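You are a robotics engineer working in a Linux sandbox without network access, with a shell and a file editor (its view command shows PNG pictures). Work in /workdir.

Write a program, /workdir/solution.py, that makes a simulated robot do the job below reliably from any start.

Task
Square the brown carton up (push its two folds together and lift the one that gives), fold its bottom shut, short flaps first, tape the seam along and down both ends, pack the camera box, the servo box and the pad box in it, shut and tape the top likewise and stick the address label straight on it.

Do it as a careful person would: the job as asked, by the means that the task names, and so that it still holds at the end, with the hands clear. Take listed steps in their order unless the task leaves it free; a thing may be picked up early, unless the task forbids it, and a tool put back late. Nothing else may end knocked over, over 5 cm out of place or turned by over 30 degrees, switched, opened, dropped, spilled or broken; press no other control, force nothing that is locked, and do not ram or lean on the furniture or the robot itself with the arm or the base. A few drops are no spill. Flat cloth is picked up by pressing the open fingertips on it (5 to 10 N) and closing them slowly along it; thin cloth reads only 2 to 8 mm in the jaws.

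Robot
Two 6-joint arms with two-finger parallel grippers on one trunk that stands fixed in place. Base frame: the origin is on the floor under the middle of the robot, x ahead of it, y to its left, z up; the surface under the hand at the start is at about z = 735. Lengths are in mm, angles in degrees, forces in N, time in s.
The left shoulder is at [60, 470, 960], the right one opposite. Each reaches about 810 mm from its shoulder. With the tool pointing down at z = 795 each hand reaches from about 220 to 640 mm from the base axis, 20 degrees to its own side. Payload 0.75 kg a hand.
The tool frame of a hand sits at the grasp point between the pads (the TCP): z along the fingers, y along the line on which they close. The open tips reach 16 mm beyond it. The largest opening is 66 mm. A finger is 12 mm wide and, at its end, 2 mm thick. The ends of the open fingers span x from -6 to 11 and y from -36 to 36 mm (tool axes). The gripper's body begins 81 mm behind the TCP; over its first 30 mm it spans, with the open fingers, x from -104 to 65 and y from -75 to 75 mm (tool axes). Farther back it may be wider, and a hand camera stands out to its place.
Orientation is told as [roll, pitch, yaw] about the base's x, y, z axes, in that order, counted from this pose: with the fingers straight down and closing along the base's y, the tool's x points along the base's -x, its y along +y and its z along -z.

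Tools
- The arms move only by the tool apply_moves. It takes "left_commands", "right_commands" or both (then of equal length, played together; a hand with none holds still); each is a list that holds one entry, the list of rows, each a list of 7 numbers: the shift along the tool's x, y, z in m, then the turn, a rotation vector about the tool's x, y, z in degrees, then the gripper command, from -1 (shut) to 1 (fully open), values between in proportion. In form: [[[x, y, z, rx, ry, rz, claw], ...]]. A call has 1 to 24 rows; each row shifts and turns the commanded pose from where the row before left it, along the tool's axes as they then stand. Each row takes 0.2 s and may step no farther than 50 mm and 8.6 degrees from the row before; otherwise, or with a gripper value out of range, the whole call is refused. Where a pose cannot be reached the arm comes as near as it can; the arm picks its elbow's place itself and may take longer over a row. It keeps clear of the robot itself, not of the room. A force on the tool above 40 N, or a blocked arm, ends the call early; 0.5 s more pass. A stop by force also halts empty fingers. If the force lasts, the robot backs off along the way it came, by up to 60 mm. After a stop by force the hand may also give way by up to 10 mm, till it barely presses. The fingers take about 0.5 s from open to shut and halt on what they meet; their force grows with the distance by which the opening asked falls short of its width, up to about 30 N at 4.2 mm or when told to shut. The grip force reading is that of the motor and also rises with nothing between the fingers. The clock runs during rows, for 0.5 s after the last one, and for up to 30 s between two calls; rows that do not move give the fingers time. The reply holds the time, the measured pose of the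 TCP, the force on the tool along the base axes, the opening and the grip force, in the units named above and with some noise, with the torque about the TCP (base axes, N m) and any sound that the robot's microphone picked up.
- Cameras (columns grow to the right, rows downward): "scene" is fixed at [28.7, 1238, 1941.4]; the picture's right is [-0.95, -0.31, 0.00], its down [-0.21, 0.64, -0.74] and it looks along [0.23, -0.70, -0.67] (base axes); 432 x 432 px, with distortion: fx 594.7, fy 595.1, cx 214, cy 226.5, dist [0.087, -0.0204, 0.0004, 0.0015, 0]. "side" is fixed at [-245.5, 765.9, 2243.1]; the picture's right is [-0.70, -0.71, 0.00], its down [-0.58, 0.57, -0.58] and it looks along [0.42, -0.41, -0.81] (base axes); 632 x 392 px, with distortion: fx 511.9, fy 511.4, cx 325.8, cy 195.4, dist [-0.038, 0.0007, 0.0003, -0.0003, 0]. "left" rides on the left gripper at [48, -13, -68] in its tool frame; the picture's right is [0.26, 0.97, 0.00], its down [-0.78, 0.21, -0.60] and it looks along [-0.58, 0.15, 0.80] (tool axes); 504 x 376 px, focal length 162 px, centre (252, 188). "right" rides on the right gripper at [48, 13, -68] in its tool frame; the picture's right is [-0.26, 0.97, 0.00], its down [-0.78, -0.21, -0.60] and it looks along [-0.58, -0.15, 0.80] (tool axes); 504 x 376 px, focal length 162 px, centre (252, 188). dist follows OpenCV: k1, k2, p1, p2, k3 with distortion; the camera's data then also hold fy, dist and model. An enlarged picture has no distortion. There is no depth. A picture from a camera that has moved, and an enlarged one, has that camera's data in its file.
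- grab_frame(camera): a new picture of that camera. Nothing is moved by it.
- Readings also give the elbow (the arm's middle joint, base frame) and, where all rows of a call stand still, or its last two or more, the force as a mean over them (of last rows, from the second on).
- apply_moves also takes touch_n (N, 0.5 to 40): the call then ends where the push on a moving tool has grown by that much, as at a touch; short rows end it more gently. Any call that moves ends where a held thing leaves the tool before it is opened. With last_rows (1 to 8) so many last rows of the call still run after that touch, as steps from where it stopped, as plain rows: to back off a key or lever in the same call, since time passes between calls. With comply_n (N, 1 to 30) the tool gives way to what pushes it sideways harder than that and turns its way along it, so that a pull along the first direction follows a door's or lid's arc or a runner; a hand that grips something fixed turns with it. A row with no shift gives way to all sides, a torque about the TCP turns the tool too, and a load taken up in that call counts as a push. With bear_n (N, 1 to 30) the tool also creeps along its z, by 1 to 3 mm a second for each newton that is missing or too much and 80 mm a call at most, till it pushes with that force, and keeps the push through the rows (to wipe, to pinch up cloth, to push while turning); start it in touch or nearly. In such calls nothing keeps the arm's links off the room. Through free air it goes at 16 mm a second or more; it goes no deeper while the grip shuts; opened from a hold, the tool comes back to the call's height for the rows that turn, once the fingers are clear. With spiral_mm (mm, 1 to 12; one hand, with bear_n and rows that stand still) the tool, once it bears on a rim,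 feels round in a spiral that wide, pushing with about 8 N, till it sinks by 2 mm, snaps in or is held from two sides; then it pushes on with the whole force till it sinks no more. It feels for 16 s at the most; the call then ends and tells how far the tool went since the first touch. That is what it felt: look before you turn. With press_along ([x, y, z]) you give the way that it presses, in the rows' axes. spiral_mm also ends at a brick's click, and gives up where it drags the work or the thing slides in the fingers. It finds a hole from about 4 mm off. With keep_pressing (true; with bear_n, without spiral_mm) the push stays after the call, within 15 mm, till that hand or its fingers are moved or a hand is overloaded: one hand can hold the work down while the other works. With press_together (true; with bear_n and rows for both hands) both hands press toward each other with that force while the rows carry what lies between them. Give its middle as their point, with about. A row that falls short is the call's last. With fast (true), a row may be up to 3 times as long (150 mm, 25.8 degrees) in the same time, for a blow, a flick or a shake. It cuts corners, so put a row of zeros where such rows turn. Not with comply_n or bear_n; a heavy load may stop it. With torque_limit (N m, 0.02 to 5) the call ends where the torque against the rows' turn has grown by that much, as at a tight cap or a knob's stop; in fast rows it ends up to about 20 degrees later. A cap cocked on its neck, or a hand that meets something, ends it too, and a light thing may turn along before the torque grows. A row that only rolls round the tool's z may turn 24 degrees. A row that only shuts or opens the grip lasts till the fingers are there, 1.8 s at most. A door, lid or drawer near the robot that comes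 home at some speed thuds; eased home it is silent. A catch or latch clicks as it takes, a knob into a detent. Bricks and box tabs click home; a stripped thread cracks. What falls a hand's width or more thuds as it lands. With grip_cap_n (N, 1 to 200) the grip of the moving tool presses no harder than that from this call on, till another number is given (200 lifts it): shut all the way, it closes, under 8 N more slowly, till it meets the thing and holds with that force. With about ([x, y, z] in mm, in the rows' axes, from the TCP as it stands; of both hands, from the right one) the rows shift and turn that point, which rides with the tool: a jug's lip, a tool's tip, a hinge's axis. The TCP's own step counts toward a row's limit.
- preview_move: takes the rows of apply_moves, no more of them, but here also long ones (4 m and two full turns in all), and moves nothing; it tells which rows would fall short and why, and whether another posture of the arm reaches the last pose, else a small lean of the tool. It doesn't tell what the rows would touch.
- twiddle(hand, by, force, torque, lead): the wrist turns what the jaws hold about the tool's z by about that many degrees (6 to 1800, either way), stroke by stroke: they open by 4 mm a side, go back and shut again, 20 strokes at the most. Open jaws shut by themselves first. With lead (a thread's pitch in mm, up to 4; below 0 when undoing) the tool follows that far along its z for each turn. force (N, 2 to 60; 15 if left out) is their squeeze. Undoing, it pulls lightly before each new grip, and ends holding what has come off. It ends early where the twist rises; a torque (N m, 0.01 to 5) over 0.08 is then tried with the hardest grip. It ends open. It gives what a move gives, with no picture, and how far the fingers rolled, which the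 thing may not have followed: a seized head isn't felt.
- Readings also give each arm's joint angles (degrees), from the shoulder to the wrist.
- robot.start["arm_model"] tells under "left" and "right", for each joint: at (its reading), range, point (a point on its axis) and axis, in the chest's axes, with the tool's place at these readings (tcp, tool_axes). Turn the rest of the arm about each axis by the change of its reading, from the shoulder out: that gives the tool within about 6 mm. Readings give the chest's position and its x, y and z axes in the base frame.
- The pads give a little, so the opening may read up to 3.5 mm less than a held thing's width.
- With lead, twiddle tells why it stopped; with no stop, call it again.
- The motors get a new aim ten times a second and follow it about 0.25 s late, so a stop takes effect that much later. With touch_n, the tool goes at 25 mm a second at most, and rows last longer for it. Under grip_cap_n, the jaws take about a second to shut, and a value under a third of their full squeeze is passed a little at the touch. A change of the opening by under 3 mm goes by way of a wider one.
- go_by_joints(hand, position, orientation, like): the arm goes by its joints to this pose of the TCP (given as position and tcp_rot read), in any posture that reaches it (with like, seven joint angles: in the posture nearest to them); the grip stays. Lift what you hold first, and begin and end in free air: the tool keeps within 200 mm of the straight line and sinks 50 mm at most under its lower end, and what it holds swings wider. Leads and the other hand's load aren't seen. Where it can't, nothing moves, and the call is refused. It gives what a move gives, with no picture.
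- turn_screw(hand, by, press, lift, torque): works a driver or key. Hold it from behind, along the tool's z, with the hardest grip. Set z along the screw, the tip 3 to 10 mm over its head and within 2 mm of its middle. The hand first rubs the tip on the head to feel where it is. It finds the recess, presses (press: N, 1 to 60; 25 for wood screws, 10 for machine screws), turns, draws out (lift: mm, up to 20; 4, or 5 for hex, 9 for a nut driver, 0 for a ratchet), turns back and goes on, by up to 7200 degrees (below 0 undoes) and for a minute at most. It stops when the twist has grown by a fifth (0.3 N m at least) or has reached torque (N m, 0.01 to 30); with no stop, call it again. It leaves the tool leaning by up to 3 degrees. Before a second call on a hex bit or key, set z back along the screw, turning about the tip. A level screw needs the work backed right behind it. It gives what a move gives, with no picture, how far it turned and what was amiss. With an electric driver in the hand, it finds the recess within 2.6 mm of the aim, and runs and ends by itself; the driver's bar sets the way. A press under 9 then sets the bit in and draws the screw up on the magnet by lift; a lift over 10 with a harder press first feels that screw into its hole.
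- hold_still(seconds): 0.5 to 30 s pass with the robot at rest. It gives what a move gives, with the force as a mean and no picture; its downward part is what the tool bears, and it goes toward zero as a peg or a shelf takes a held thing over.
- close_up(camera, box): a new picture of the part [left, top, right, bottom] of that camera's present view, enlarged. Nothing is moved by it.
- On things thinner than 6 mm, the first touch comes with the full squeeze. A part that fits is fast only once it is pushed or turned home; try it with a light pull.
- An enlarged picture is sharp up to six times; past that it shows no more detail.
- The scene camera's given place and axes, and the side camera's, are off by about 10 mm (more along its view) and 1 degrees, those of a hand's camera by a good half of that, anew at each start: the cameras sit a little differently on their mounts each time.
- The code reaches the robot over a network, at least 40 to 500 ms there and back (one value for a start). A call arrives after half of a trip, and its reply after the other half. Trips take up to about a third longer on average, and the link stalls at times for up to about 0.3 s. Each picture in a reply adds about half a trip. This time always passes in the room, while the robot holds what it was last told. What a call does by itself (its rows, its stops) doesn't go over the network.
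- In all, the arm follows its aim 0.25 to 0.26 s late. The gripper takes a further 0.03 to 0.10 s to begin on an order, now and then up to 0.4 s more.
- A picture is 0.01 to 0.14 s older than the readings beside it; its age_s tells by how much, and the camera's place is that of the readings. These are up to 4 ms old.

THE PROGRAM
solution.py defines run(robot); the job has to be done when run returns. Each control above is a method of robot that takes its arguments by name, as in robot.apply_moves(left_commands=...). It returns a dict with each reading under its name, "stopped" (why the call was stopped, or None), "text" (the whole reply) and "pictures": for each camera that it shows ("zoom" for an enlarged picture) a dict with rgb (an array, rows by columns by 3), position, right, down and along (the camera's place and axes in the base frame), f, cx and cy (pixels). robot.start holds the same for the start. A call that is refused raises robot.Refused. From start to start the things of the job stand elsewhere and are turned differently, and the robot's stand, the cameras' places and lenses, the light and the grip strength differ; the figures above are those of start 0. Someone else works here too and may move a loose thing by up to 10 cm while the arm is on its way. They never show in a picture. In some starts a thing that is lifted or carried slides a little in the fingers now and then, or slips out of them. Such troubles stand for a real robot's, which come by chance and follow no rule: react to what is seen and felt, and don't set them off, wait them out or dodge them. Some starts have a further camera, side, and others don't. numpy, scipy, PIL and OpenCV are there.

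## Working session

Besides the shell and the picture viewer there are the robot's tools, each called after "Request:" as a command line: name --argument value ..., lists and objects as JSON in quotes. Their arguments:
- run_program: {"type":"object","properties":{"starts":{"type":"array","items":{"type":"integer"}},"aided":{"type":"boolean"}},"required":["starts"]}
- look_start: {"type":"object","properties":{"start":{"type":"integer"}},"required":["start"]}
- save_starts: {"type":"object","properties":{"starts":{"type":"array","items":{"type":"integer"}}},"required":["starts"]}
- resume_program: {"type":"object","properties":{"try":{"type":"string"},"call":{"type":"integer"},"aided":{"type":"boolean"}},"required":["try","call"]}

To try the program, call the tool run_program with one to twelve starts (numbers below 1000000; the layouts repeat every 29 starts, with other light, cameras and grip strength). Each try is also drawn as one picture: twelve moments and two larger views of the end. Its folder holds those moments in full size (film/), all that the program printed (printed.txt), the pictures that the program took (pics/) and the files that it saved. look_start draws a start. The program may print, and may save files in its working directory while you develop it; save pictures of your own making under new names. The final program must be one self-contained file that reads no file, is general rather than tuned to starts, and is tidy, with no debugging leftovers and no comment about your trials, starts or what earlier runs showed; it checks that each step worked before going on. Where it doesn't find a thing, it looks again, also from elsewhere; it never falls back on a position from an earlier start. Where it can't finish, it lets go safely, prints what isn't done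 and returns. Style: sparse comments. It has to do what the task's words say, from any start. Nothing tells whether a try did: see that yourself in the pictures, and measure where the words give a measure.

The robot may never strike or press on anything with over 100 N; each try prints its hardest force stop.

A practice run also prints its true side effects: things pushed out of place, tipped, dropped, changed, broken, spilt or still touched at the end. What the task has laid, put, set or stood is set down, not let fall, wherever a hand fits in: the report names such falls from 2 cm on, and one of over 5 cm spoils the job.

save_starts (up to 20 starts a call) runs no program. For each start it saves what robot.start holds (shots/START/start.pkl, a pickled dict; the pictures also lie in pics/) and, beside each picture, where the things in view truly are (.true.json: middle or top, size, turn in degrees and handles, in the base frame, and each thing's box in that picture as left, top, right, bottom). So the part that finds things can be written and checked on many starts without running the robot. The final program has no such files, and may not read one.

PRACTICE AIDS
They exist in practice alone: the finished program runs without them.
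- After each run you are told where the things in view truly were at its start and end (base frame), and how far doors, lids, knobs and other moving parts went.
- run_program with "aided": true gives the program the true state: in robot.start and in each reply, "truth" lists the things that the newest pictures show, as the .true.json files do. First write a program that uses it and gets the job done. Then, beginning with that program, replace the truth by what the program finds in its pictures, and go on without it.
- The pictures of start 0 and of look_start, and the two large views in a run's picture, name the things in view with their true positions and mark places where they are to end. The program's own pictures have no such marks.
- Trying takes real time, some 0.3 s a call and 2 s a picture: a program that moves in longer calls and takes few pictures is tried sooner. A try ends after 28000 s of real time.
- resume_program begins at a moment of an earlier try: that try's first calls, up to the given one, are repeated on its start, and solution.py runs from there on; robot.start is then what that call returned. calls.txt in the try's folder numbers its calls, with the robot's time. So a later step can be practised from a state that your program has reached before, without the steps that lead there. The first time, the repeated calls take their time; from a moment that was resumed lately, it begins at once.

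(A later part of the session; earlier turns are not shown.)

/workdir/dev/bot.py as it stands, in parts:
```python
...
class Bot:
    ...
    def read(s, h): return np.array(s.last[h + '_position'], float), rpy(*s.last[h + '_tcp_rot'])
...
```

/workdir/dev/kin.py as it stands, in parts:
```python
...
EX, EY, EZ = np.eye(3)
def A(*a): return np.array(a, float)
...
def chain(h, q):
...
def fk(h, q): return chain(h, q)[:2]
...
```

Request:
resume_program --try "036_start0" --call 104 --aided true

```text
start 0: the program ran to its end; ended at 260 s after 59 calls; force stops 11, the hardest at 59 N; side effects: pk gun is still touched; picture: runs/037_start0/film.png
truly, at the start (base frame, mm): brown carton middle [361.0, 96.0, 737.0], turned -94.0 degrees; camera box middle [613.0, 236.0, 752.0], turned 89.0 degrees; brown carton inside top [317.0, 99.0, 813.0], turned -94.0 degrees; servo box middle [523.0, 282.0, 755.0], turned -104.0 degrees; pad box middle [439.0, 391.0, 751.0], turned 6.0 degrees; address label middle [498.0, -450.0, 810.0], turned -100.0 degrees; ball of twine middle [435.0, 520.0, 770.0], turned -90.0 degrees; brown carton back bottom flap middle [261.0, -47.0, 746.0], turned to 0.0 degrees (shut 90.0, open 0.0); brown carton back wall middle [350.0, -54.0, 746.0], turned to 178.0 degrees (shut 90.0, open 0.0); brown carton left wall middle [364.0, 131.0, 743.0], turned to 2.0 degrees (shut 90.0, open 0.0); brown carton left top flap middle [449.0, 124.0, 743.0], turned to 0.0 degrees (shut 90.0, open 0.0); brown carton back top flap middle [438.0, -61.0, 746.0], turned to 0.0 degrees (shut 90.0, open 0.0); brown carton front bottom flap middle [273.0, 103.0, 737.0], turned to 0.0 degrees (shut 90.0, open 0.0); brown carton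 left bottom flap middle [279.0, 137.0, 743.0], turned to 0.0 degrees (shut 90.0, open 0.0); brown carton front top flap middle [450.0, 89.0, 737.0], turned to 0.0 degrees (shut 90.0, open 0.0); red tape gun middle [433.0, -275.0, 764.0], turned -5.0 degrees
truly, at the end (base frame, mm): brown carton middle [288.0, 6.0, 861.0], turned -44.0 degrees; camera box middle [613.0, 236.0, 752.0], turned 89.0 degrees; brown carton inside top [341.0, 61.0, 906.0], turned -44.0 degrees; servo box middle [523.0, 282.0, 755.0], turned -104.0 degrees; pad box middle [442.0, 389.0, 751.0], turned 6.0 degrees; address label middle [498.0, -450.0, 810.0], turned -100.0 degrees; red tape gun middle [668.0, -186.0, 919.0], turned 156.0 degrees; ball of twine middle [435.0, 520.0, 770.0], turned -90.0 degrees; second hole punch lever middle [785.0, -373.0, 793.0], turned to -0.0 degrees (shut 0.0, open 16.0); hole punch middle [795.0, -370.0, 754.0], turned -75.0 degrees; leaflet middle [789.0, 70.0, 868.0], turned -97.0 degrees; brown carton left wall middle [262.0, 138.0, 861.0], turned to 88.7 degrees (shut 90.0, open 0.0); brown carton right wall middle [423.0, -17.0, 861.0], turned to 88.7 degrees (shut 90.0, open 0.0); brown carton left top flap middle [262.0, 138.0, 777.0], turned to -0.0 degrees (shut 90.0, open 0.0); brown carton left bottom flap middle [289.0, 111.0, 908.0], turned to 90.0 degrees (shut 90.0, open 0.0); brown carton right bottom flap middle [396.0, 10.0, 908.0], turned to 90.0 degrees (shut 90.0, open 0.0)
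truly, parts that move: brown carton back bottom flap turns from 90 (shut) to 0 (open) degrees: 0 at the start, 0 to 90.3 on the way, 90.3 at the end; brown carton back wall turns from 90 (shut) to 0 (open) degrees: 178 at the start, 91.3 to 178 on the way, 91.3 at the end; brown carton left wall turns from 90 (shut) to 0 (open) degrees: 2 at the start, 2 to 88.7 on the way, 88.7 at the end; brown carton left top flap turns from 90 (shut) to 0 (open) degrees: 0 at the start, 0 to 0 on the way, -0 at the end; brown carton back top flap turns from 90 (shut) to 0 (open) degrees: 0 at the start, 0 to 0 on the way, 0 at the end; brown carton front bottom flap turns from 90 (shut) to 0 (open) degrees: 0 at the start, 0 to 90.3 on the way, 90.2 at the end; brown carton left bottom flap turns from 90 (shut) to 0 (open) degrees: 0 at the start, 0 to 90 on the way, 90 at the end; brown carton front top flap turns from 90 (shut) to 0 (open) degrees: 0 at the start, 0 to 0 on the way, 0 at the end
```

```bash
cd /workdir; d=$(ls -d runs/* | tail -1); cat > dev/fitk.py <<'EOF'
import sys, glob
exec(open('/workdir/dev/kin.py').read()); exec(open('/workdir/dev/bot.py').read())
np.set_printoptions(precision=2)
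rows=[l.split() for f in sys.argv[1:] for l in open(f)]
def parse(r):
    v=np.array(r[3:],float); return r[0],v[:6],v[6:12],v[12:18],v[18:24],v[24:27],v[27:30]
E=[];T=[];W=[];Fs=[]
for r in rows:
    h,qc,q,qg,way,F,M=parse(r)
    if h!='right': continue
    p,R,ax,pt=chain(h,q); c=p+R@A(50,0,0)
    E.append(q-qg); T.append((ax*np.cross((c-pt)/1000,-EZ)).sum(1)); W.append(way); Fs.append(F)
E,T,W=map(np.array,(E,T,W)); print('meanF',np.mean(Fs,0))
for j in range(6):
    X=np.c_[T[:,j],W[:,j],np.ones(len(E))]; c=np.linalg.lstsq(X,E[:,j],rcond=None)[0]
    print(j,c,'res',np.std(E[:,j]-X@c).round(2),'lever',T[:,j].min().round(2),T[:,j].max().round(2),'mean',E[:,j].mean().round(2))
for r in rows:
    h,qc,q,qg,way,F,M=parse(r)
    if h!='left': continue
    p,R,ax,pt=chain(h,q); tau=(ax*(np.cross((p-pt)/1000,F)+M)).sum(1)
    print((p-fk(h,qg)[0]).round(0),F,q-qc,tau)
EOF
python3 dev/fitk.py $d/rec.txt
```

```text
meanF [-0.01 -0.21 -3.98]
0 [ 0.   -0.89 -0.88] res 3.59 lever 0.0 0.0 mean -1.15
1 [ 41.41  -4.62 -21.68] res 7.25 lever 0.59 0.67 mean 3.86
2 [ 7.24 -0.87 -3.13] res 1.69 lever 0.35 0.49 mean -0.1
3 [-8.27 -1.36 -1.22] res 3.16 lever -0.16 0.13 mean -1.13
4 [-4.54 -1.27 -1.17] res 3.5 lever 0.03 0.19 mean -1.59
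5 [-13.71  -2.7    2.02] res 7.29 lever -0.04 0.05 mean 2.34
[-1.  1.  0.] [ 0.7 -0.6  1.3] [ 0.21 -0.21 -0.03 -0.5   0.36  0.41] [ 0.09 -0.43 -0.62  0.06 -0.02 -0.01]
[-1. -0. -0.] [-1.9  1.4  2.7] [ 0.29  0.01  0.69  0.39 -0.26 -0.5 ] [-0.06 -0.46  0.58 -0.05 -0.11  0.  ]
[ 2. -1.  4.] [-19.1  11.4  24.8] [ 0.08 -0.58  0.67 -0.8  -0.39  0.37] [ 0.83 -3.82  6.11 -0.81 -0.08 -0.04]
[ 3. -3. 12.] [-1.4  0.1  1.1] [ 0.31 -2.17  0.89 -2.5  -0.79  1.98] [ 0.25 -0.18  0.33 -0.03  0.17  0.04]
[ 4. -2. 16.] [-7.   6.8 13.7] [ 0.01 -3.05  1.15 -3.37 -0.92  1.78] [-0.43 -2.89  1.87 -0.19  0.09  0.  ]
[ 6. -3. 22.] [-5.6  7.1 12. ] [-0.23 -4.21  1.42 -3.37 -1.33  2.03] [-0.85 -2.52  1.67 -0.1  -0.13  0.01]
[ 6. -3. 28.] [-5.2  6.3 11.3] [-0.37 -5.47  1.68 -5.2  -1.79  3.46] [-0.72 -2.42  1.47 -0.09 -0.08  0.01]
[ 7. -3. 17.] [-7.2  7.3 13.5] [-0.26 -2.76  1.11  0.35  0.07 -0.71] [-0.63 -2.78  2.06 -0.12 -0.05  0.05]
[ 8. -3.  5.] [4.5 0.3 5.7] [-0.49 -0.18 -0.19  1.03  0.71 -0.54] [-1.08 -3.05 -2.99  0.42  0.73  0.04]
[ 1. -3.  6.] [ 0.1 -0.8 -3. ] [ 0.1   1.03  0.74  0.71 -0.37 -0.42] [ 0.16  0.95  0.65 -0.02  0.06  0.02]
[1. 1. 0.] [-4.4  0.1  1. ] [ 0.04  0.11  0.63  3.26 -0.01 -3.21] [ 0.04 -0.06  1.28  0.09  0.16  0.05]
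[1. 2. 1.] [-4.  -0.3  2.7] [-0.06  0.    0.55 -0.01 -0.91 -0.15] [ 0.31 -0.34  1.1   0.01 -0.4  -0.01]
[4. 2. 6.] [-5.2 -0.5 11.1] [-0.14 -0.51  0.6  -0.54 -0.6   0.39] [ 0.45 -3.26  0.26 -0.01 -0.23  0.01]
[ 7.  2. 13.] [-10.2   1.9  20.8] [-0.14 -1.39  0.62 -0.28 -0.52  0.03] [-0.35 -6.06  0.71  0.08 -0.32 -0.01]
[11.  2. 20.] [-12.6   2.5  29. ] [-0.11 -2.09  0.38  0.1  -0.52 -0.23] [-0.45 -8.97  0.15  0.06 -0.1  -0.04]
[15.  1. 27.] [-16.3   3.6  36.3] [-0.11 -2.85  0.36 -0.09 -0.19  0.11] [ -0.77 -11.29   0.28   0.13  -0.04  -0.01]
[19.  0. 35.] [ 3.1 -0.7  5.2] [-0.09 -3.8   0.14  0.18 -0.7   0.28] [ 0.16 -2.61 -2.11 -0.02  0.55  0.09]
[15.  1. 21.] [ 9.9  0.3 15.7] [-0.33 -1.81 -1.14  0.89  0.68 -0.25] [-0.61 -8.07 -6.64 -0.03  1.98  0.15]
[ 1. -0.  7.] [ 2.7 -0.5 -3.2] [-0.16  1.31 -0.02  0.21 -0.37 -0.55] [ 0.16  0.95 -0.34 -0.06 -0.07 -0.02]
[ 1. -2.  7.] [ 1.2  0.3 -1.1] [ 0.22  1.23  0.97 -1.31  0.51  0.52] [-0.22  0.44 -0.02 -0.01  0.1  -0.01]
[-0.  0.  0.] [ 3.1  0.6 -2.1] [ 0.18  1.48 -0.1  -0.41 -0.49  0.34] [-0.23  0.12 -0.93  0.15 -0.76  0.01]
[3. 1. 2.] [-1.7 -0.8  2.9] [ 0.17 -0.32  0.35  0.06  0.28  0.34] [ 0.23 -0.24  0.7  -0.07  0.62  0.01]
[3. 1. 3.] [-8.5  5.7 23. ] [ 0.19 -0.63  0.55 -0.12  0.32  0.44] [-1.26 -3.72  1.77 -0.65  1.99  0.09]
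[3. 1. 9.] [0.1 0.6 9.7] [-0.04 -1.93  0.77 -1.1   1.29  1.85] [-0.11 -2.27 -0.64  0.19  0.77 -0.01]
[ 3.  0. 15.] [-0.2  1.6 11.3] [-0.73 -3.14  0.95 -2.05  2.34  1.8 ] [-0.34 -2.59 -0.69  0.16  0.85  0.  ]
[ 3.  0. 21.] [-0.1  2.6 10.4] [-0.9  -4.45  1.22 -3.11  3.16  2.74] [-0.62 -2.5  -0.87  0.14  0.55  0.03]
[ 3.  0. 27.] [-1.6  2.1 11.6] [-1.06 -5.76  1.52 -4.14  3.95  3.3 ] [-0.48 -2.39 -0.16  0.    0.88  0.04]
[ 3.  0. 15.] [-0.5  2.2 11.7] [-0.96 -2.98  0.87 -1.93  2.64  0.44] [-0.54 -2.69 -0.7   0.18  0.82  0.03]
[3. 1. 3.] [ 3.1  3.9 16.6] [-0.63 -0.45 -0.41  0.72  0.61 -1.  ] [-0.95 -4.5  -2.66  0.67  0.96  0.06]
[ 1. -0.  3.] [ 0.  -0.8 -3.3] [-0.02  0.86  0.93  0.13 -0.73 -0.76] [ 0.16  0.71  0.63 -0.15 -0.21  0.  ]
```

```bash
cd /workdir; ls; ls dev; wc -l dev/*.py; cat dev/mk.sh; cat dev/kin.py
```

```text
__pycache__
dev
pics
runs
shots
solution.py
start0
an1.py
an2.py
an3.py
an4.py
an5.py
an6.py
bot.py
dry.py
e1.py
e2.py
e3.py
e4.py
feas.py
fitk.py
gun1.py
job.py
kin.py
lg.sh
lib0.py
mk.sh
mont.py
ortho.py
vis0.py
wrap.py
   30 dev/an1.py
   39 dev/an2.py
   11 dev/an3.py
   34 dev/an4.py
   48 dev/an5.py
   34 dev/an6.py
  156 dev/bot.py
   25 dev/dry.py
   28 dev/e1.py
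   28 dev/e2.py
   35 dev/e3.py
   34 dev/e4.py
   22 dev/feas.py
   21 dev/fitk.py
   27 dev/gun1.py
  184 dev/job.py
   55 dev/kin.py
   55 dev/lib0.py
   18 dev/mont.py
   21 dev/ortho.py
   73 dev/vis0.py
   32 dev/wrap.py
 1010 total
#!/bin/bash
# mk.sh "stage1;stage2" [run-prefix call]
cd /workdir
R=None
if [ -n "$2" ]; then R="'$(ls /workdir/runs/$2*/ck_$(printf %03d $3).pkl | head -1)'"; fi
cat dev/kin.py dev/bot.py ${PARTS:-dev/job.py} dev/wrap.py > solution.py
echo "STAGES = '''$1'''.split(';')" >> solution.py
echo "RESUME = $R" >> solution.py
python3 -m py_compile solution.py && echo built $R
import time, pickle
import numpy as np
import cv2
from PIL import Image
from scipy.spatial.transform import Rotation as Rot
np.set_printoptions(precision=1, suppress=True, linewidth=200)
R0 = np.diag([-1.0, 1.0, -1.0])
EX, EY, EZ = np.eye(3)
def A(*a): return np.array(a, float)
def unit(v): return np.asarray(v, float) / np.linalg.norm(v)
def rpy(r, p, y): return Rot.from_euler('xyz', [r, p, y], degrees=True).as_matrix() @ R0
def to_rpy(R): return Rot.from_matrix(R @ R0).as_euler('xyz', degrees=True)
def rv(v): return cv2.Rodrigues(np.radians(np.asarray(v, float)))[0]
def vr(R): return np.degrees(Rot.from_matrix(R).as_rotvec())
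def rx(a): return rv([a, 0, 0])
def ry(a): return rv([0, a, 0])
def rz(a): return rv([0, 0, a])
SIDE = {'left': 1.0, 'right': -1.0}
UPPER, FORE, HAND = np.hypot(59.55, 300), 300.0, 200.0
BEND = np.degrees(np.arctan2(59.55, 300))
QLO, QHI = A(-175, -104, 2, -175, -105, -175), A(175, 70, 178, 175, 126, 175)
TOOL = np.array([[0, 0, 1.0], [0, 1, 0], [-1, 0, 0]])
def shoulder(h): return A(60, 470 * SIDE[h], 960)
def chain(h, q):
    m = -SIDE[h]
    S = shoulder(h)
    R1 = rz(m * q[0]); R2 = R1 @ ry(q[1])
    E = S + R2 @ A(59.55, 0, 300)
    R3 = R2 @ ry(q[2] - 90)
    W = E + R3 @ A(FORE, 0, 0)
    R4 = R3 @ rx(m * q[3]); R5 = R4 @ ry(q[4]); R6 = R5 @ rx(m * q[5])
    axes = np.array([m * EZ, R1[:, 1], R1[:, 1], m * R3[:, 0], R4[:, 1], m * R5[:, 0]])
    return W + HAND * R6[:, 0], R6 @ TOOL, axes, np.array([S, S, E, W, W, W])
def fk(h, q): return chain(h, q)[:2]
def ik(h, p, R, near=None):
    m = -SIDE[h]
    w = p - HAND * R[:, 2] - shoulder(h)
    r, d = np.hypot(w[0], w[1]), np.linalg.norm(w)
    yaw = np.degrees(np.arctan2(w[1], w[0]))
    c = (UPPER ** 2 + d * d - FORE ** 2) / (2 * UPPER * d)
    up = np.degrees(np.arctan2(r, w[2]) - np.arccos(np.clip(c, -1, 1)))
    e = UPPER * A(np.sin(np.radians(up)), np.cos(np.radians(up)))
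    q2 = up - BEND
    q3 = np.degrees(np.arctan2(r - e[0], w[2] - e[1])) - q2
    M = (rz(yaw) @ ry(q2 + q3 - 90)).T @ R @ TOOL.T
    b = np.degrees(np.arccos(np.clip(M[0, 0], -1, 1)))
    a = np.degrees(np.arctan2(M[1, 0], -M[2, 0])); g = np.degrees(np.arctan2(M[0, 1], M[0, 2]))
    wrap = lambda x: (x + 180) % 360 - 180
    sols = [A(m * yaw, q2, q3, m * a, b, m * g), A(m * yaw, q2, q3, m * wrap(a + 180), -b, m * wrap(g + 180))]
    if near is None: return sols[0]
    for s in sols: s[3:] = near[3:] + wrap(s[3:] - near[3:])
    return min(sols, key=lambda s: np.abs(s - near).sum())
def margin(q): return min((q - QLO).min(), (QHI - q).min())
def log(*a):
    with open('log.txt', 'a') as f: print(*a, file=f)
```

```bash
cd /workdir; cat dev/bot.py; cat dev/wrap.py
```

```text
TABLE = 735.0
def aim(z, x=None, y=None):
    z = unit(z)
    if y is None: y = unit(np.cross(z, x))
    x = unit(np.cross(y, z))
    return np.c_[x, np.cross(z, x), z]
def levers(h, q):
    p, R, ax, pt = chain(h, q)
    G = np.zeros(6)
    for c, n in ((pt[2], 2), (pt[3], 3), (p - 100 * R[:, 2] - 10 * R[:, 0], 6)):
        G[:n] += (ax[:n] * np.cross(c - pt[:n], -EZ)).sum(1) / 1000
    return G
def droop(h, q):
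    G = levers(h, q)
    return G * A(0, 1.05, .5, 5, 3, 0) + A(.04, .2, .1, 0, -.08, .1), A(.22, .5 + .65 * abs(G[1]), .5, .22, .32, .3)
class Stop(Exception): pass
class Arm:
    def __init__(s, h, q):
        s.h, s.off, s.mount, s.shift = h, np.zeros(6), np.zeros(6), np.zeros(3)
        s.q = q.copy(); s.cmd = fk(h, q); s.way = np.zeros(6); s.trim = np.zeros(6); s.grip = 1.0
    def true(s, q):
        p, R = fk(s.h, q + s.off)
        return p + s.shift, R
    @property
    def goal(s): return s.true(s.q)
    def solve(s, p, R, near=None):
        near = s.q if near is None else near
        q = ik(s.h, p - s.shift, R, near + s.off) - s.off
        if margin(q) < 1.5 or np.linalg.norm(s.true(q)[0] - p) > 1:
            raise Stop(f'{s.h} hand cannot reach {p} {to_rpy(R)} {q}')
        return q
    def row(s, q, grip):
        d = q - s.q
        s.way = np.clip(s.way + d / .15, -1, 1); s.trim *= np.exp(-np.abs(d) / 10); s.q = q; s.grip = grip
        sag, rub = droop(s.h, q)
        p, R = fk(s.h, np.clip(q - sag + rub * s.way + s.trim, QLO + .3, QHI - .3))
        p0, Ra = s.cmd
        d, w = Ra.T @ (p - p0), vr(Ra.T @ R)
        d *= min(1, 49.5 / max(np.linalg.norm(d), 1e-9)); w *= min(1, 8.55 / max(np.linalg.norm(w), 1e-9))
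        s.cmd = (p0 + Ra @ d, Ra @ rv(w))
        return [*map(float, d / 1000), *map(float, w), float(grip)]
def claw(mm): return float(np.clip(mm / 33 - 1, -1, 1))
class Bot:
    def __init__(s, robot):
        s.r, s.last = robot, robot.start
        s.arm = {h: Arm(h, s.joints(h)) for h in SIDE}
    def joints(s, h): return np.delete(np.array(s.last[h + '_joint angles'], float), 2)
    def read(s, h): return np.array(s.last[h + '_position'], float), rpy(*s.last[h + '_tcp_rot'])
    def fine(s, h): return ik(h, *s.read(h), s.joints(h))
    def pose(s, h): return s.arm[h].true(s.fine(h))
    def force(s, h): return np.array(s.last[h + '_force'], float)
    def opening(s, h): return s.last[h + '_opening']
    def jump(s, h, p, R, like=None):
        a = s.arm[h]
        q = a.solve(p, R, ik(h, p, R) if like is None else like)
        a.way = np.sign(q - s.joints(h)); a.trim[:] = 0; a.q = q
        sag, rub = droop(h, q)
        a.cmd = fk(h, q - sag + rub * a.way)
        s.last = s.r.go_by_joints(hand=h, position=a.cmd[0].tolist(), orientation=to_rpy(a.cmd[1]).tolist(), like=np.insert(q, 2, 0).tolist())
        s.note('jump', [h])
    def posture(s, h, poses):
        path = [poses[0][:2]]
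        for p, R, *_ in poses[1:]:
            p0, Ra = path[-1]; w = vr(Ra.T @ R); n = int(max(np.linalg.norm(p - p0) / 40, np.linalg.norm(w) / 12)) + 1
            path += [(p0 + (p - p0) * t, Ra @ rv(w * t)) for t in np.arange(1, n + 1) / n]
        q = ik(h, *path[0]); other = q * A(1, 1, 1, 1, -1, 1); other[[3, 5]] = other[[3, 5]] % 360 - 180
        best = []
        for q0 in (q, other):
            q, ease = q0, 99
            for p, R in path:
                q = ik(h, p, R, q); ease = min(ease, margin(q), abs(q[4]), q[2] - 14)
            best.append((ease, q0))
        log('   posture', h, [(round(e), q.round()) for e, q in best])
        return max(best, key=lambda b: b[0])
    def note(s, tag, hands):
        for h in hands:
            p, R = s.pose(h); g = s.arm[h].goal; a = s.arm[h]
            with open('rec.txt', 'a') as f: print(h, tag, int(bool(s.last['stopped'])), *np.r_[ik(h, *a.cmd, a.q), s.fine(h), a.q, a.way, s.force(h), s.last[h + '_moment'], s.opening(h)].round(3), file=f)
            log('%.0f' % s.last['time_s'], tag, h[0], g[0], 'err', p - g[0], vr(R @ g[1].T), 'F', s.force(h), 'op', s.opening(h), s.fine(h) - s.arm[h].q if np.abs(s.fine(h) - s.arm[h].q).max() > 4 else '', (s.last['stopped'] or '')[:90], 'REACH' if 'reach' in s.last['text'] else '')
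    def play(s, tracks, **kw):
        n = max(map(len, tracks.values()))
        Q = {}
        for h, t in tracks.items():
            a = s.arm[h]; q = a.q; Q[h] = []
            for p, R, g in t + t[-1:] * (n - len(t)):
                q = a.solve(p, R, q); Q[h].append((q, g))
        return s.send(Q, **kw)
    def swing(s, h, *postures, speed=200):
        a = s.arm[h]; Q = [a.q]
        for q1 in postures:
            q0 = Q[-1]; F = [fk(h, q0 + t * (q1 - q0)) for t in np.linspace(0, 1, 9)]
            n = int(8 * max(max(np.linalg.norm(u[0] - v[0]) / (speed * .2), np.linalg.norm(vr(u[1].T @ v[1])) / 7.5) for u, v in zip(F, F[1:]))) + 1
            n = max(n, int(np.abs(q1 - q0).max() / 10) + 1)
            Q += [q0 + t * (q1 - q0) for t in np.arange(1, n + 1) / n]
        return s.send({h: [(q, a.grip) for q in Q[1:]]})
    def send(s, Q, **kw):
        for i in range(0, max(map(len, Q.values())), 24):
            rows = {h + '_commands': [[s.arm[h].row(*e) for e in Q[h][i:i + 24]]] for h in Q}
            s.last = s.r.apply_moves(**rows, **kw)
            s.note('move', Q)
            if s.last['stopped']:
                for h in Q:
                    a = s.arm[h]; a.q = s.fine(h); a.cmd = s.read(h); a.trim[:] = 0
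                return False
        return True
    def go(s, *legs, speed=150, **kw):
        # each leg: {hand: (position, orientation[, opening])}
        hands = {h for leg in legs for h in leg}
        now = {h: (*s.arm[h].goal, s.arm[h].grip) for h in hands}
        tracks = {h: [] for h in hands}
        for leg in legs:
            to = dict(now)
            for h, t in leg.items():
                to[h] = (np.asarray(t[0], float), now[h][1] if t[1] is None else t[1], claw(t[2]) if len(t) > 2 else now[h][2])
            w = {h: vr(now[h][1].T @ to[h][1]) for h in hands}
            n = int(max(max(np.linalg.norm(to[h][0] - now[h][0]) / (speed * .2), np.linalg.norm(w[h]) / min(7, speed / 12)) for h in hands)) + 1
            for h in hands:
                for t in np.arange(1, n + 1) / n:
                    tracks[h].append((now[h][0] + t * (to[h][0] - now[h][0]), now[h][1] @ rv(t * w[h]), to[h][2]))
            now = to
        return s.play(tracks, **kw)
    def settle(s, *hands, tol=1.5, tries=3):
        for _ in range(tries):
            hands = [h for h in hands if np.linalg.norm(s.pose(h)[0] - s.arm[h].goal[0]) > tol or np.linalg.norm(vr(s.pose(h)[1].T @ s.arm[h].goal[1])) > tol * .7]
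            if not hands: return
            rows = {}
            for h in hands:
                a = s.arm[h]; e = a.q - s.fine(h)
                big = np.abs(e) > .1
                a.trim += .8 * e * big
                a.way = np.where(big & (e * a.way < 0), a.way + .6 * (np.sign(e) - a.way), a.way)
                rows[h + '_commands'] = [[a.row(a.q, a.grip)]]
            s.last = s.r.apply_moves(**rows); s.note('settle', hands)
    def jaws(s, rows=3, **mm):
        kw = {k: mm.pop(k) for k in list(mm) if k not in SIDE}
        for h in mm: s.arm[h].grip = claw(mm[h])
        s.last = s.r.apply_moves(**{h + '_commands': [[[0, 0, 0, 0, 0, 0, s.arm[h].grip]] * rows] for h in mm}, **kw)
        s.note('jaws', mm)
    def snap(s, cam, name, P=None, half=200):
        if P is None: r = s.r.grab_frame(camera=cam); p = r['pictures'][cam]
        else:
            p = s.cam0.get(cam)
            if p is None: p = s.r.grab_frame(camera=cam)['pictures'][cam]
            d = np.array(P) - p['position']; z = d @ p['along']
            u, v = p['cx'] + p['f'] * (d @ p['right']) / z, p['cy'] + p['f'] * (d @ p['down']) / z
            k = half * p['f'] / z
            H, W = p['rgb'].shape[:2]
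            r = s.r.close_up(camera=cam, box=[int(max(0, u - k)), int(max(0, v - k * H / W)), int(min(W, u + k)), int(min(H, v + k * H / W))]); p = r['pictures']['zoom']
        Image.fromarray(p['rgb']).save(name + '.png')
        if 'truth' in r:
            T = {t['name'].replace('brown carton ', ''): t for t in r['truth']}
            s.T = {**getattr(s, 'T', {}), **T}
            c = T.get('brown carton')
            log('   truth', name, (c['centre'], c['yaw'], c['tilt']) if c else '', {''.join(w[0] for w in k.split()) if 'bottom' not in k and 'top' not in k else k[0] + k.split()[1][0].upper(): t['now'] for k, t in T.items() if 'now' in t and 'punch' not in k})
        return p

# ---- development wrapper (checkpoints) ----
class Counter:
    def __init__(s, r): s.r, s.n, s.start, s.Refused = r, 0, r.start, r.Refused
    def __getattr__(s, k):
        f = getattr(s.r, k)
        def call(**kw):
            out = f(**kw); s.n += 1
            t = out.get('text', '')
            extra = [l for l in t.split('\n') if l and not l.startswith(('left', 'right', 'time', 'chest'))]
            if extra and k not in ('close_up', 'grab_frame'): log('   SAID', s.n, extra)
            return out
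        return call
def run(robot):
    import traceback
    robot = Counter(robot)
    job = Job(robot)
    todo = list(STAGES)
    if RESUME:
        ck = pickle.load(open(RESUME, 'rb'))
        robot.n = ck.pop('_n')
        for h, d in ck.pop('_arms').items(): job.arm[h].__dict__.update(d)
        job.__dict__.update(ck)
    for name in todo:
        log('=====', name, 'call', robot.n)
        try: eval('job.' + name + ('' if '(' in name else '()'))
        except Exception:
            log(traceback.format_exc()); break
        ck = {k: v for k, v in job.__dict__.items() if k not in ('r', 'arm', 'last')}
        ck['_n'] = robot.n; ck['_arms'] = {h: a.__dict__ for h, a in job.arm.items()}
        pickle.dump(ck, open('ck_%03d.pkl' % robot.n, 'wb'))
        log('===== done', name, 'call', robot.n)
```

```bash
cd /workdir; cat dev/job.py
```

```text
L, R_ = 'left', 'right'
sin = lambda a: np.sin(np.radians(a)); cos = lambda a: np.cos(np.radians(a))
def az(a): return A(cos(a), sin(a), 0)
class Job(Bot):
    def __init__(s, robot):
        Bot.__init__(s, robot)
        s.cam0 = {k: {a: b for a, b in v.items()} for k, v in robot.start.get('pictures', {}).items() if k not in SIDE}
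        s.arm[L].off = A(.88, 1.06, -.39, -3.02, .74, -.27); s.arm[R_].off = A(-.58, 0, .33, 2.47, -1.09, 4.35)
        s.arm[L].shift = A(0, 0, 5.9)
    def locate(s, name, P, half=300):
        s.snap('side', name, P, half)
        t = s.T['brown carton']
        return A(*t['centre']), t['yaw']
    def square(s):
        c, yaw = A(361, 96, TABLE), -94.4
        e = az(yaw); f = np.cross(EZ, e); F0 = c - 110 * e; K = c + 110 * e
        RL = aim(e * sin(43) - EZ * cos(43), x=-f); RR = aim(-e * sin(30) - EZ * cos(30), x=e)
        left = lambda P: (P - RL @ A(0, 2, 16), RL, 0)
        right = lambda P: (P - RR @ A(-6, 0, 16), RR, 0)
        arc = lambda th, r=138: K + 3.5 * EZ + r * (cos(th) * e + sin(th) * EZ)
        s.jump(R_, *right(arc(2, 170) + 40 * EZ)[:2]); s.jump(L, *left(F0 - 15 * e + 40 * EZ)[:2])
        s.go({R_: right(arc(2, 170)), L: left(F0 - 15 * e + EZ)}, speed=40)
        s.go({R_: right(arc(2)), L: left(F0 + 6 * e + EZ)}, speed=25)
        s.go(*[{R_: right(arc(t))} for t in (6, 10, 15, 20)], speed=30)
        s.go(*[{R_: right(arc(t) + 3 * (sin(t) * e - cos(t) * EZ)), L: left(F0 + EZ)} for t in range(25, 91, 5)], speed=80)
        s.go({L: left(F0 - 70 * e + 20 * EZ)}, {L: left(F0 - 130 * e + 200 * EZ)})
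        s.go(*[{R_: right(arc(t))} for t in (*range(95, 140, 5), 137)], speed=80)
        s.last = s.r.hold_still(seconds=8)
        s.locate('sq0', c + 80 * EZ)
        s.go(*[{R_: right(arc(t))} for t in range(130, 84, -5)], {R_: right(arc(75, 200))}, speed=60)
        s.locate('sq1', c + 80 * EZ)
    def clamp(s, C, e, half, roll, tilt, gap):
        out = {}
        for h in SIDE:
            i = e * SIDE[h]
            R = rv(e * roll) @ aim(i * cos(tilt) - EZ * sin(tilt), x=EZ)
            out[h] = (C - i * (half + gap) - R @ A(6, 0, 16), R, 66)
        return out
    def tumble(s):
        c, yaw = s.locate('t0', A(400, 50, 800))
        e = az(yaw); C = A(c[0], c[1], TABLE + 75) + 3 * e
        k = lambda P, roll, gap, e=e: s.clamp(P, e, 110, roll, 35, gap)
        for h in SIDE: s.jump(h, *k(C + 50 * EZ, 30, 50)[h][:2])
        s.go(k(C, 30, 25), k(C, 30, 8))
        s.go(k(C, 30, -7), speed=30)
        s.locate('t1', C)
        D = A(410, 30, TABLE + 170)
        s.go(k(C + 60 * EZ, 30, -7), *[k(D, r, -7) for r in (20, 0, -20, -40, -60)], speed=100)
        s.locate('t2', D)
        D[2] = TABLE + 126
        s.go(k(D, -60, -7), speed=50)
        s.locate('t3', D)
        s.go(k(D, -60, 15), speed=40); s.go(k(D + 80 * EZ, -30, 100))
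        s.locate('t4', D)
    def flaptest(s):
        C = A(417.5, 27.5, 908); e = az(-96); w = np.cross(EZ, e)
        def tip(h, th, r):
            i = e * SIDE[h]; R = aim(i * sin(25) - EZ * cos(25), x=EZ)
            P = C - 111.5 * i + r * (i * sin(th) + EZ * cos(th)) + 2 * (EZ * sin(th) - i * cos(th))
            return P - R @ A(0, 0, 16), R, 0
        both = lambda a, b, r=45: {L: tip(L, a, r), R_: tip(R_, b, r)}
        s.go(both(-50, -50, 70))
        s.go(*[both(t * 88, t * 120) for t in np.linspace(0, 1, 8)], speed=80)
        s.locate('f0', C)
        s.go(both(60, 80), both(0, 30, 70), speed=100); s.locate('f1', C)
        s.go(both(50, 60), both(70, 90), both(88, 120), speed=80); s.last = s.r.hold_still(seconds=5); s.locate('f2', C)
        s.go(both(60, 80), both(0, 30, 70), speed=100); s.locate('f3', C)
        s.go(both(50, 60), both(70, 90), both(88, 120), speed=80); s.last = s.r.hold_still(seconds=20); s.locate('f4', C)
        s.go(both(60, 80), both(0, 30, 70), speed=100); s.locate('f5', C)
        s.last = s.r.hold_still(seconds=20); s.locate('f6', C)
    def frame(s, name):
        c, yaw = s.locate(name, getattr(s, 'C', A(420, 20, 0)) * A(1, 1, 0) + 880 * EZ, 260)
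        s.e = az(yaw); s.w = np.cross(EZ, s.e); s.yaw = yaw
        th = s.T['left wall']['now']
        s.C = A(c[0], c[1], 0) + 76.75 * (s.w * sin(th) + s.e * cos(th))
    def turn(s, to=(425, -10), yaw=-32):
        s.frame('y0')
        def pinch(C, a, up=0, g=40):
            e = az(a); w = np.cross(EZ, e)
            return C + 76.75 * w - 60 * e + (968 + up) * EZ, aim(e * sin(50) - EZ * cos(50), y=w), g
        s.go({R_: (A(400, -200, 1050), None)})
        s.go({L: (A(430, 200, 1060), None)}); s.jump(L, *pinch(s.C, s.yaw, 80)[:2]); s.go({L: pinch(s.C, s.yaw, 60)}, {L: pinch(s.C, s.yaw)})
        s.jaws(left=0); s.snap('side', 'y1', s.C + 880 * EZ, 260)
        D = A(*to, 0)
        s.go(*[{L: pinch(s.C + t * (D - s.C), s.yaw + t * (yaw - s.yaw), 2, 0)} for t in np.linspace(0, 1, 8)], speed=80)
        s.jaws(left=40); s.go({L: pinch(D, yaw, 70)})
        s.frame('y2')
    def longs(s, top=911.5):
        s.frame('l0')
        C, e, w = s.C + top * EZ, s.e, s.w
        def tip(h, th, r=55):
            i = -w * SIDE[h]; R = aim((rz(50) @ i if h == L else rz(-20) @ i) * sin(50 if h == L else 30) - EZ * cos(50 if h == L else 30), x=EZ * SIDE[h] * -1)
            P = C - 76.75 * i + r * (i * sin(th) + EZ * cos(th)) + 2 * (EZ * sin(th) - i * cos(th))
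            return P - R @ A(0, 0, 16), R, 0
        both = lambda a, r=55: {h: tip(h, a, r) for h in SIDE}
        for h in SIDE:
            poses = [(tip(h, -40, 90)[0] + 50 * EZ, tip(h, 0)[1]), tip(h, -30, 65), tip(h, 92)]
            s.jump(h, *poses[0], like=s.posture(h, poses)[1])
        s.go(both(-30, 65))
        for k, t in enumerate((20, 45, 70, 92)):
            s.go(both(t - 12), both(t), speed=60); s.frame('l1%d' % k)
            if k == 1 and s.T['front bottom flap']['now'] < 20: raise Stop('jam')
        s.last = s.r.hold_still(seconds=5)
        s.go(both(60), both(0, 80), speed=100); s.frame('l2')
    def shorts(s, top=908):
        s.frame('h0')
        C, e, w = s.C + top * EZ, s.e, s.w
        def tip(h, a, z):
            i = e * SIDE[h]; R = aim(i * sin(12) - EZ * cos(12), x=-w)
            return C - i * (111.5 - a) + z * EZ - R @ A(0, 0, 16), R, 0
        both = lambda a, z: {h: tip(h, a, z) for h in SIDE}
        for h in SIDE: s.jump(h, *tip(h, -55, 70)[:2])
        s.go(both(-45, 55))
        s.go(both(10, 50), both(32, 25), both(33, 0), speed=80); s.frame('h1')
        s.go(both(24, -22), speed=40); s.frame('h2')
        s.go(both(18, -34), speed=40); s.frame('h3')
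        s.go(both(12, -42), speed=40); s.frame('h4')
        s.last = s.r.hold_still(seconds=8)
        s.go(both(30, -5), both(20, 90), speed=100); s.frame('h5')
    def take_gun(s):
        s.go({L: (A(380, 200, 1040), None)})
        G = A(433, -275, 764); Rg = rz(-5); g = A(-35, -15.5, 0); Rt = R0 @ rz(180)
        grip = G + Rg @ g; RR = Rg @ Rt
        s.jump(R_, grip + 120 * EZ, RR); s.go({R_: (grip + 40 * EZ, RR, 45)}, {R_: (grip, RR, 45)}, speed=80)
        s.jaws(right=0, rows=4)
        s.snap(R_, 'g0')
        s.HR, s.Hp = Rt.T, -Rt.T @ g
        s.go({R_: (grip + 170 * EZ, RR)}, speed=200)
        s.top = 913.3
        path = [s.gun(170, 60, 0), s.gun(140, -45, 0), s.gun(125, 12, 0), s.gun(0, 12, 20), s.gun(-125, 12, 58), s.gun(-125, -50, 58), s.gun(-125, -50, 20)]
        q = s.arm[R_].solve(*path[0], s.posture(R_, path)[1])
        s.swing(R_, A(25, -5, 105, -25, 10, -20), q)
        s.inhand('g1'); s.snap(R_, 'g2')
    def gun(s, a, z, lean, side=0):
        d = -s.e; n = s.w
        x = -EZ * cos(lean) - d * sin(lean); Rw = np.c_[x, np.cross(-n, x), -n]; R = Rw @ s.HR.T
        return s.C + a * s.e + side * s.w + (s.top + z) * EZ - Rw @ A(142, -49, 0) - R @ s.Hp, R
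    def inhand(s, name):
        s.snap('side', name, s.C + 1000 * EZ, 330); t = s.T['red tape gun']; p, R = s.pose(R_)
        v = R.T @ (A(*t['handles'][0]) - t['centre']); x = unit(-v * A(1, 0, 1)); s.HR = np.c_[x, -EY, np.cross(x, -EY)]; s.Hp = R.T @ (A(*t['centre']) - p)
        log('inhand', vr(R0 @ rz(180) @ s.HR), s.Hp, v, t['tilt'])
    def holder(s, a, z, g=66):
        R = aim(rz(-10) @ s.e * sin(45) - EZ * cos(45), x=-EZ)
        return s.C + a * s.e + (s.top + z) * EZ - R @ A(6, 0, 16), R, g
    def hold(s):
        s.frame('k0')
        path = [s.holder(-45, 80), s.holder(-45, -10)]
        s.jump(L, *path[0][:2], like=s.posture(L, path)[1]); s.go({L: s.holder(-45, 60)})
        s.go({L: s.holder(-45, -10)}, speed=50)
        s.frame('k1')
    def tape(s):
        lift = 7
        G = lambda a, z, l: {R_: s.gun(a, z + lift, l)}
        P = s.C + 110 * s.e + s.top * EZ
        s.go(G(150, 20, -3), G(145, -40, -3)); s.inhand('p0'); s.go(G(140, -40, -3))
        s.go(G(117, -40, -3), speed=25); s.snap('side', 'p1', P, 150)
        s.go(G(117, 0, -3), speed=25); s.snap('side', 'p2', P, 150)
        s.go(G(117, 6, 0), G(108, 2, 0), G(90, -2, 0), speed=25); s.snap('side', 'p3', P, 150)
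        s.go(G(20, -2, 5), speed=40); s.snap('side', 'p4', P, 150); s.snap('scene', 'p5', P, 150); s.inhand('p6')
    def tape2(s):
        G = lambda a, z, l: {R_: s.gun(a, z + 10, l)}
        P = s.C + 60 * s.e + s.top * EZ
        s.go(G(100, 50, 10)); s.inhand('p0')
        for z in (25, 15, 10, 5, 0): s.go(G(100, z, 10), speed=25)
        s.snap('scene', 'p1', P, 120)
        for a in (80, 60, 40): s.go(G(a, 0, 10), speed=30)
        s.snap('scene', 'p2', P, 120)
        s.go(G(40, 30, 10), speed=30); s.snap('scene', 'p3', P, 120)
        s.go(G(60, 70, 10), speed=30); s.snap('scene', 'p4', P, 120)
        s.go(G(130, 90, 10), speed=50); s.snap('scene', 'p5', P, 120); s.snap('side', 'p6', P, 150)
        s.go({L: s.holder(-45, 70)}, speed=50); s.go({L: (A(330, 200, 1030), None)}); s.snap('side', 'p7', P, 150)
        log(list(s.T))
    def sagtest(s):
        for a, z, l in ((170, 60, -50), (125, 60, -20), (0, 60, 10), (-125, 60, 50), (-160, 0, 80), (-125, 100, 30), (170, -40, -45)):
            if a == 170 and z < 0: s.go({R_: s.gun(170, 100, -45)})
            for dz, da in ((25, 15), (0, 0), (-20, -15), (0, 0)):
                s.go({R_: s.gun(a + da, z + dz + 10, l)}, speed=200)
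    def presstest(s):
        for P, t in ((A(350, 250, 735), A(.3, -.5, -1)), (A(540, 420, 735), A(.9, 0, -1)), (A(300, 450, 735), A(0, -.6, -1))):
            R = aim(t, x=-EX)
            k = lambda z, d=0: {L: (P + z * EZ + d * EY - R @ A(0, 0, 16), R, 0)}
            s.jump(L, *k(120)[L][:2]); s.go(k(20))
            for z in (0, -6, -12, -18, -24, -12, 0, 120): s.go(k(z), speed=60)
```

View /workdir/start0/pics/000_side.png

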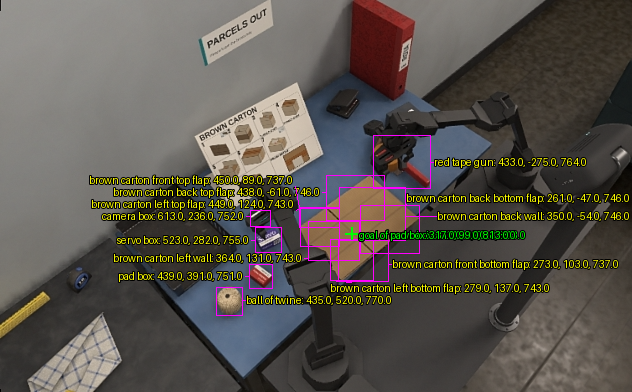

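```bash
cd /workdir; ls runs; ls runs/036_start0 runs/036_start0/pics | head -80; cat start0/pics/000_side.true.json 2>/dev/null | head -100; ls shots/0 shots/0/pics; cat dev/lg.sh; cat dev/dry.py dev/feas.py
```

```text
002_start0
003_start0
004_start0
005_start0
006_start0
007_start0
007_start4
007_start5
008_start0
009_start0
010_start0
011_start4
012_start0
013_start0
014_start0
015_start0
016_start0
017_start0
018_start0
019_start0
020_start0
021_start0
022_start0
023_start0
024_start0
025_start0
026_start0
027_start0
028_start0
029_start0
030_start0
031_start0
032_start0
033_start0
034_start0
035_start0
036_start0
037_start0
runs/036_start0:
calls.txt
ck_104.pkl
film
film.png
log.txt
p0.png
p1.png
p2.png
p3.png
p4.png
p5.png
p6.png
p7.png
pics
printed.txt
rec.txt
solution.py

runs/036_start0/pics:
107_zoom.json
107_zoom.png
109_zoom.json
109_zoom.png
116_zoom.json
116_zoom.png
120_zoom.json
120_zoom.png
122_zoom.json
122_zoom.png
125_zoom.json
125_zoom.png
127_zoom.json
127_zoom.png
128_zoom.json
128_zoom.png
131_zoom.json
131_zoom.png
shots/0:
pics
start.pkl

shots/0/pics:
000_left.json
000_left.png
000_left.true.json
000_right.json
000_right.png
000_right.true.json
000_scene.json
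000_scene.png
000_scene.true.json
000_side.json
000_side.png
000_side.true.json
#!/bin/bash
sed "s/'[lbfr][TB]': -*0.0,* *//g; s/  */ /g; s/\[ /[/g; s/\.0\([],]\)/\1/g; s/'//g" "$@"
import sys, os, pickle, numpy as np
os.makedirs('/tmp/dry', exist_ok=True); src = open('/workdir/solution.py').read(); os.chdir('/tmp/dry')
if os.path.exists('log.txt'): os.remove('log.txt')
G = {}; exec(src, G)
start = pickle.load(open('/workdir/shots/%s/start.pkl' % (sys.argv[1] if len(sys.argv) > 1 else 0), 'rb'))
jobs = []
init = G['Job'].__init__
def wrapped(s, r): jobs.append(s); init(s, r)
G['Job'].__init__ = wrapped
class Mock:
    class Refused(Exception): pass
    def __init__(s): s.start = start; s.t = 0
    def __getattr__(s, k):
        def call(**kw):
            j = jobs[0]; out = dict(start); out['stopped'] = None; out['text'] = ''
            s.t += .6 + .2 * max([len(v[0]) for a, v in kw.items() if a.endswith('_commands')] + [0]) + kw.get('seconds', 0) + 2 * (k == 'go_by_joints'); out['time_s'] = s.t
            for h, a in j.arm.items():
                p, R = G['fk'](h, a.q); out[h + '_position'] = p; out[h + '_tcp_rot'] = G['to_rpy'](R); out[h + '_joint angles'] = np.insert(a.q, 2, 0)
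            out['pictures'] = {**start['pictures'], 'zoom': start['pictures']['scene']}
            return out
        return call
if 'inhand' in G['Job'].__dict__: G['Job'].inhand = lambda s, n: None
G['run'](Mock())
t = open('log.txt').read()
print('\n'.join(l[:170] for l in t.split('\n') if 'posture' in l or '=====' in l) if 'Traceback' not in t else t[t.index('Traceback') - 300:])
exec(open('/workdir/dev/kin.py').read()); exec(open('/workdir/dev/bot.py').read())
sin = lambda a: np.sin(np.radians(a)); cos = lambda a: np.cos(np.radians(a))
def az(a): return A(cos(a), sin(a), 0)
def dense(poses):
    out=[poses[0][:2]]
    for p,R,*_ in poses[1:]:
        p0,R0_=out[-1]; w=vr(R0_.T@R); n=int(max(np.linalg.norm(p-p0)/25,np.linalg.norm(w)/7))+1
        out+=[(p0+(p-p0)*t,R0_@rv(w*t)) for t in np.arange(1,n+1)/n]
    return out
def feas(h,poses,show=False):
    res=[]
    P=dense(poses)
    for br in (1,-1):
        q=ik(h,*P[0])
        if br<0: q=q*A(1,1,1,1,-1,1); q[[3,5]]=(q[[3,5]]+360)%360-180
        Q=[]
        for p,R in P: q=ik(h,p,R,q); Q.append(q)
        Q=np.array(Q)
        m=min(margin(q) for q in Q); s=np.abs(Q[:,4]).min()
        res.append((round(m),round(s)))
        if show: print(h,br,Q.min(0).round(),Q.max(0).round())
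    return res
```

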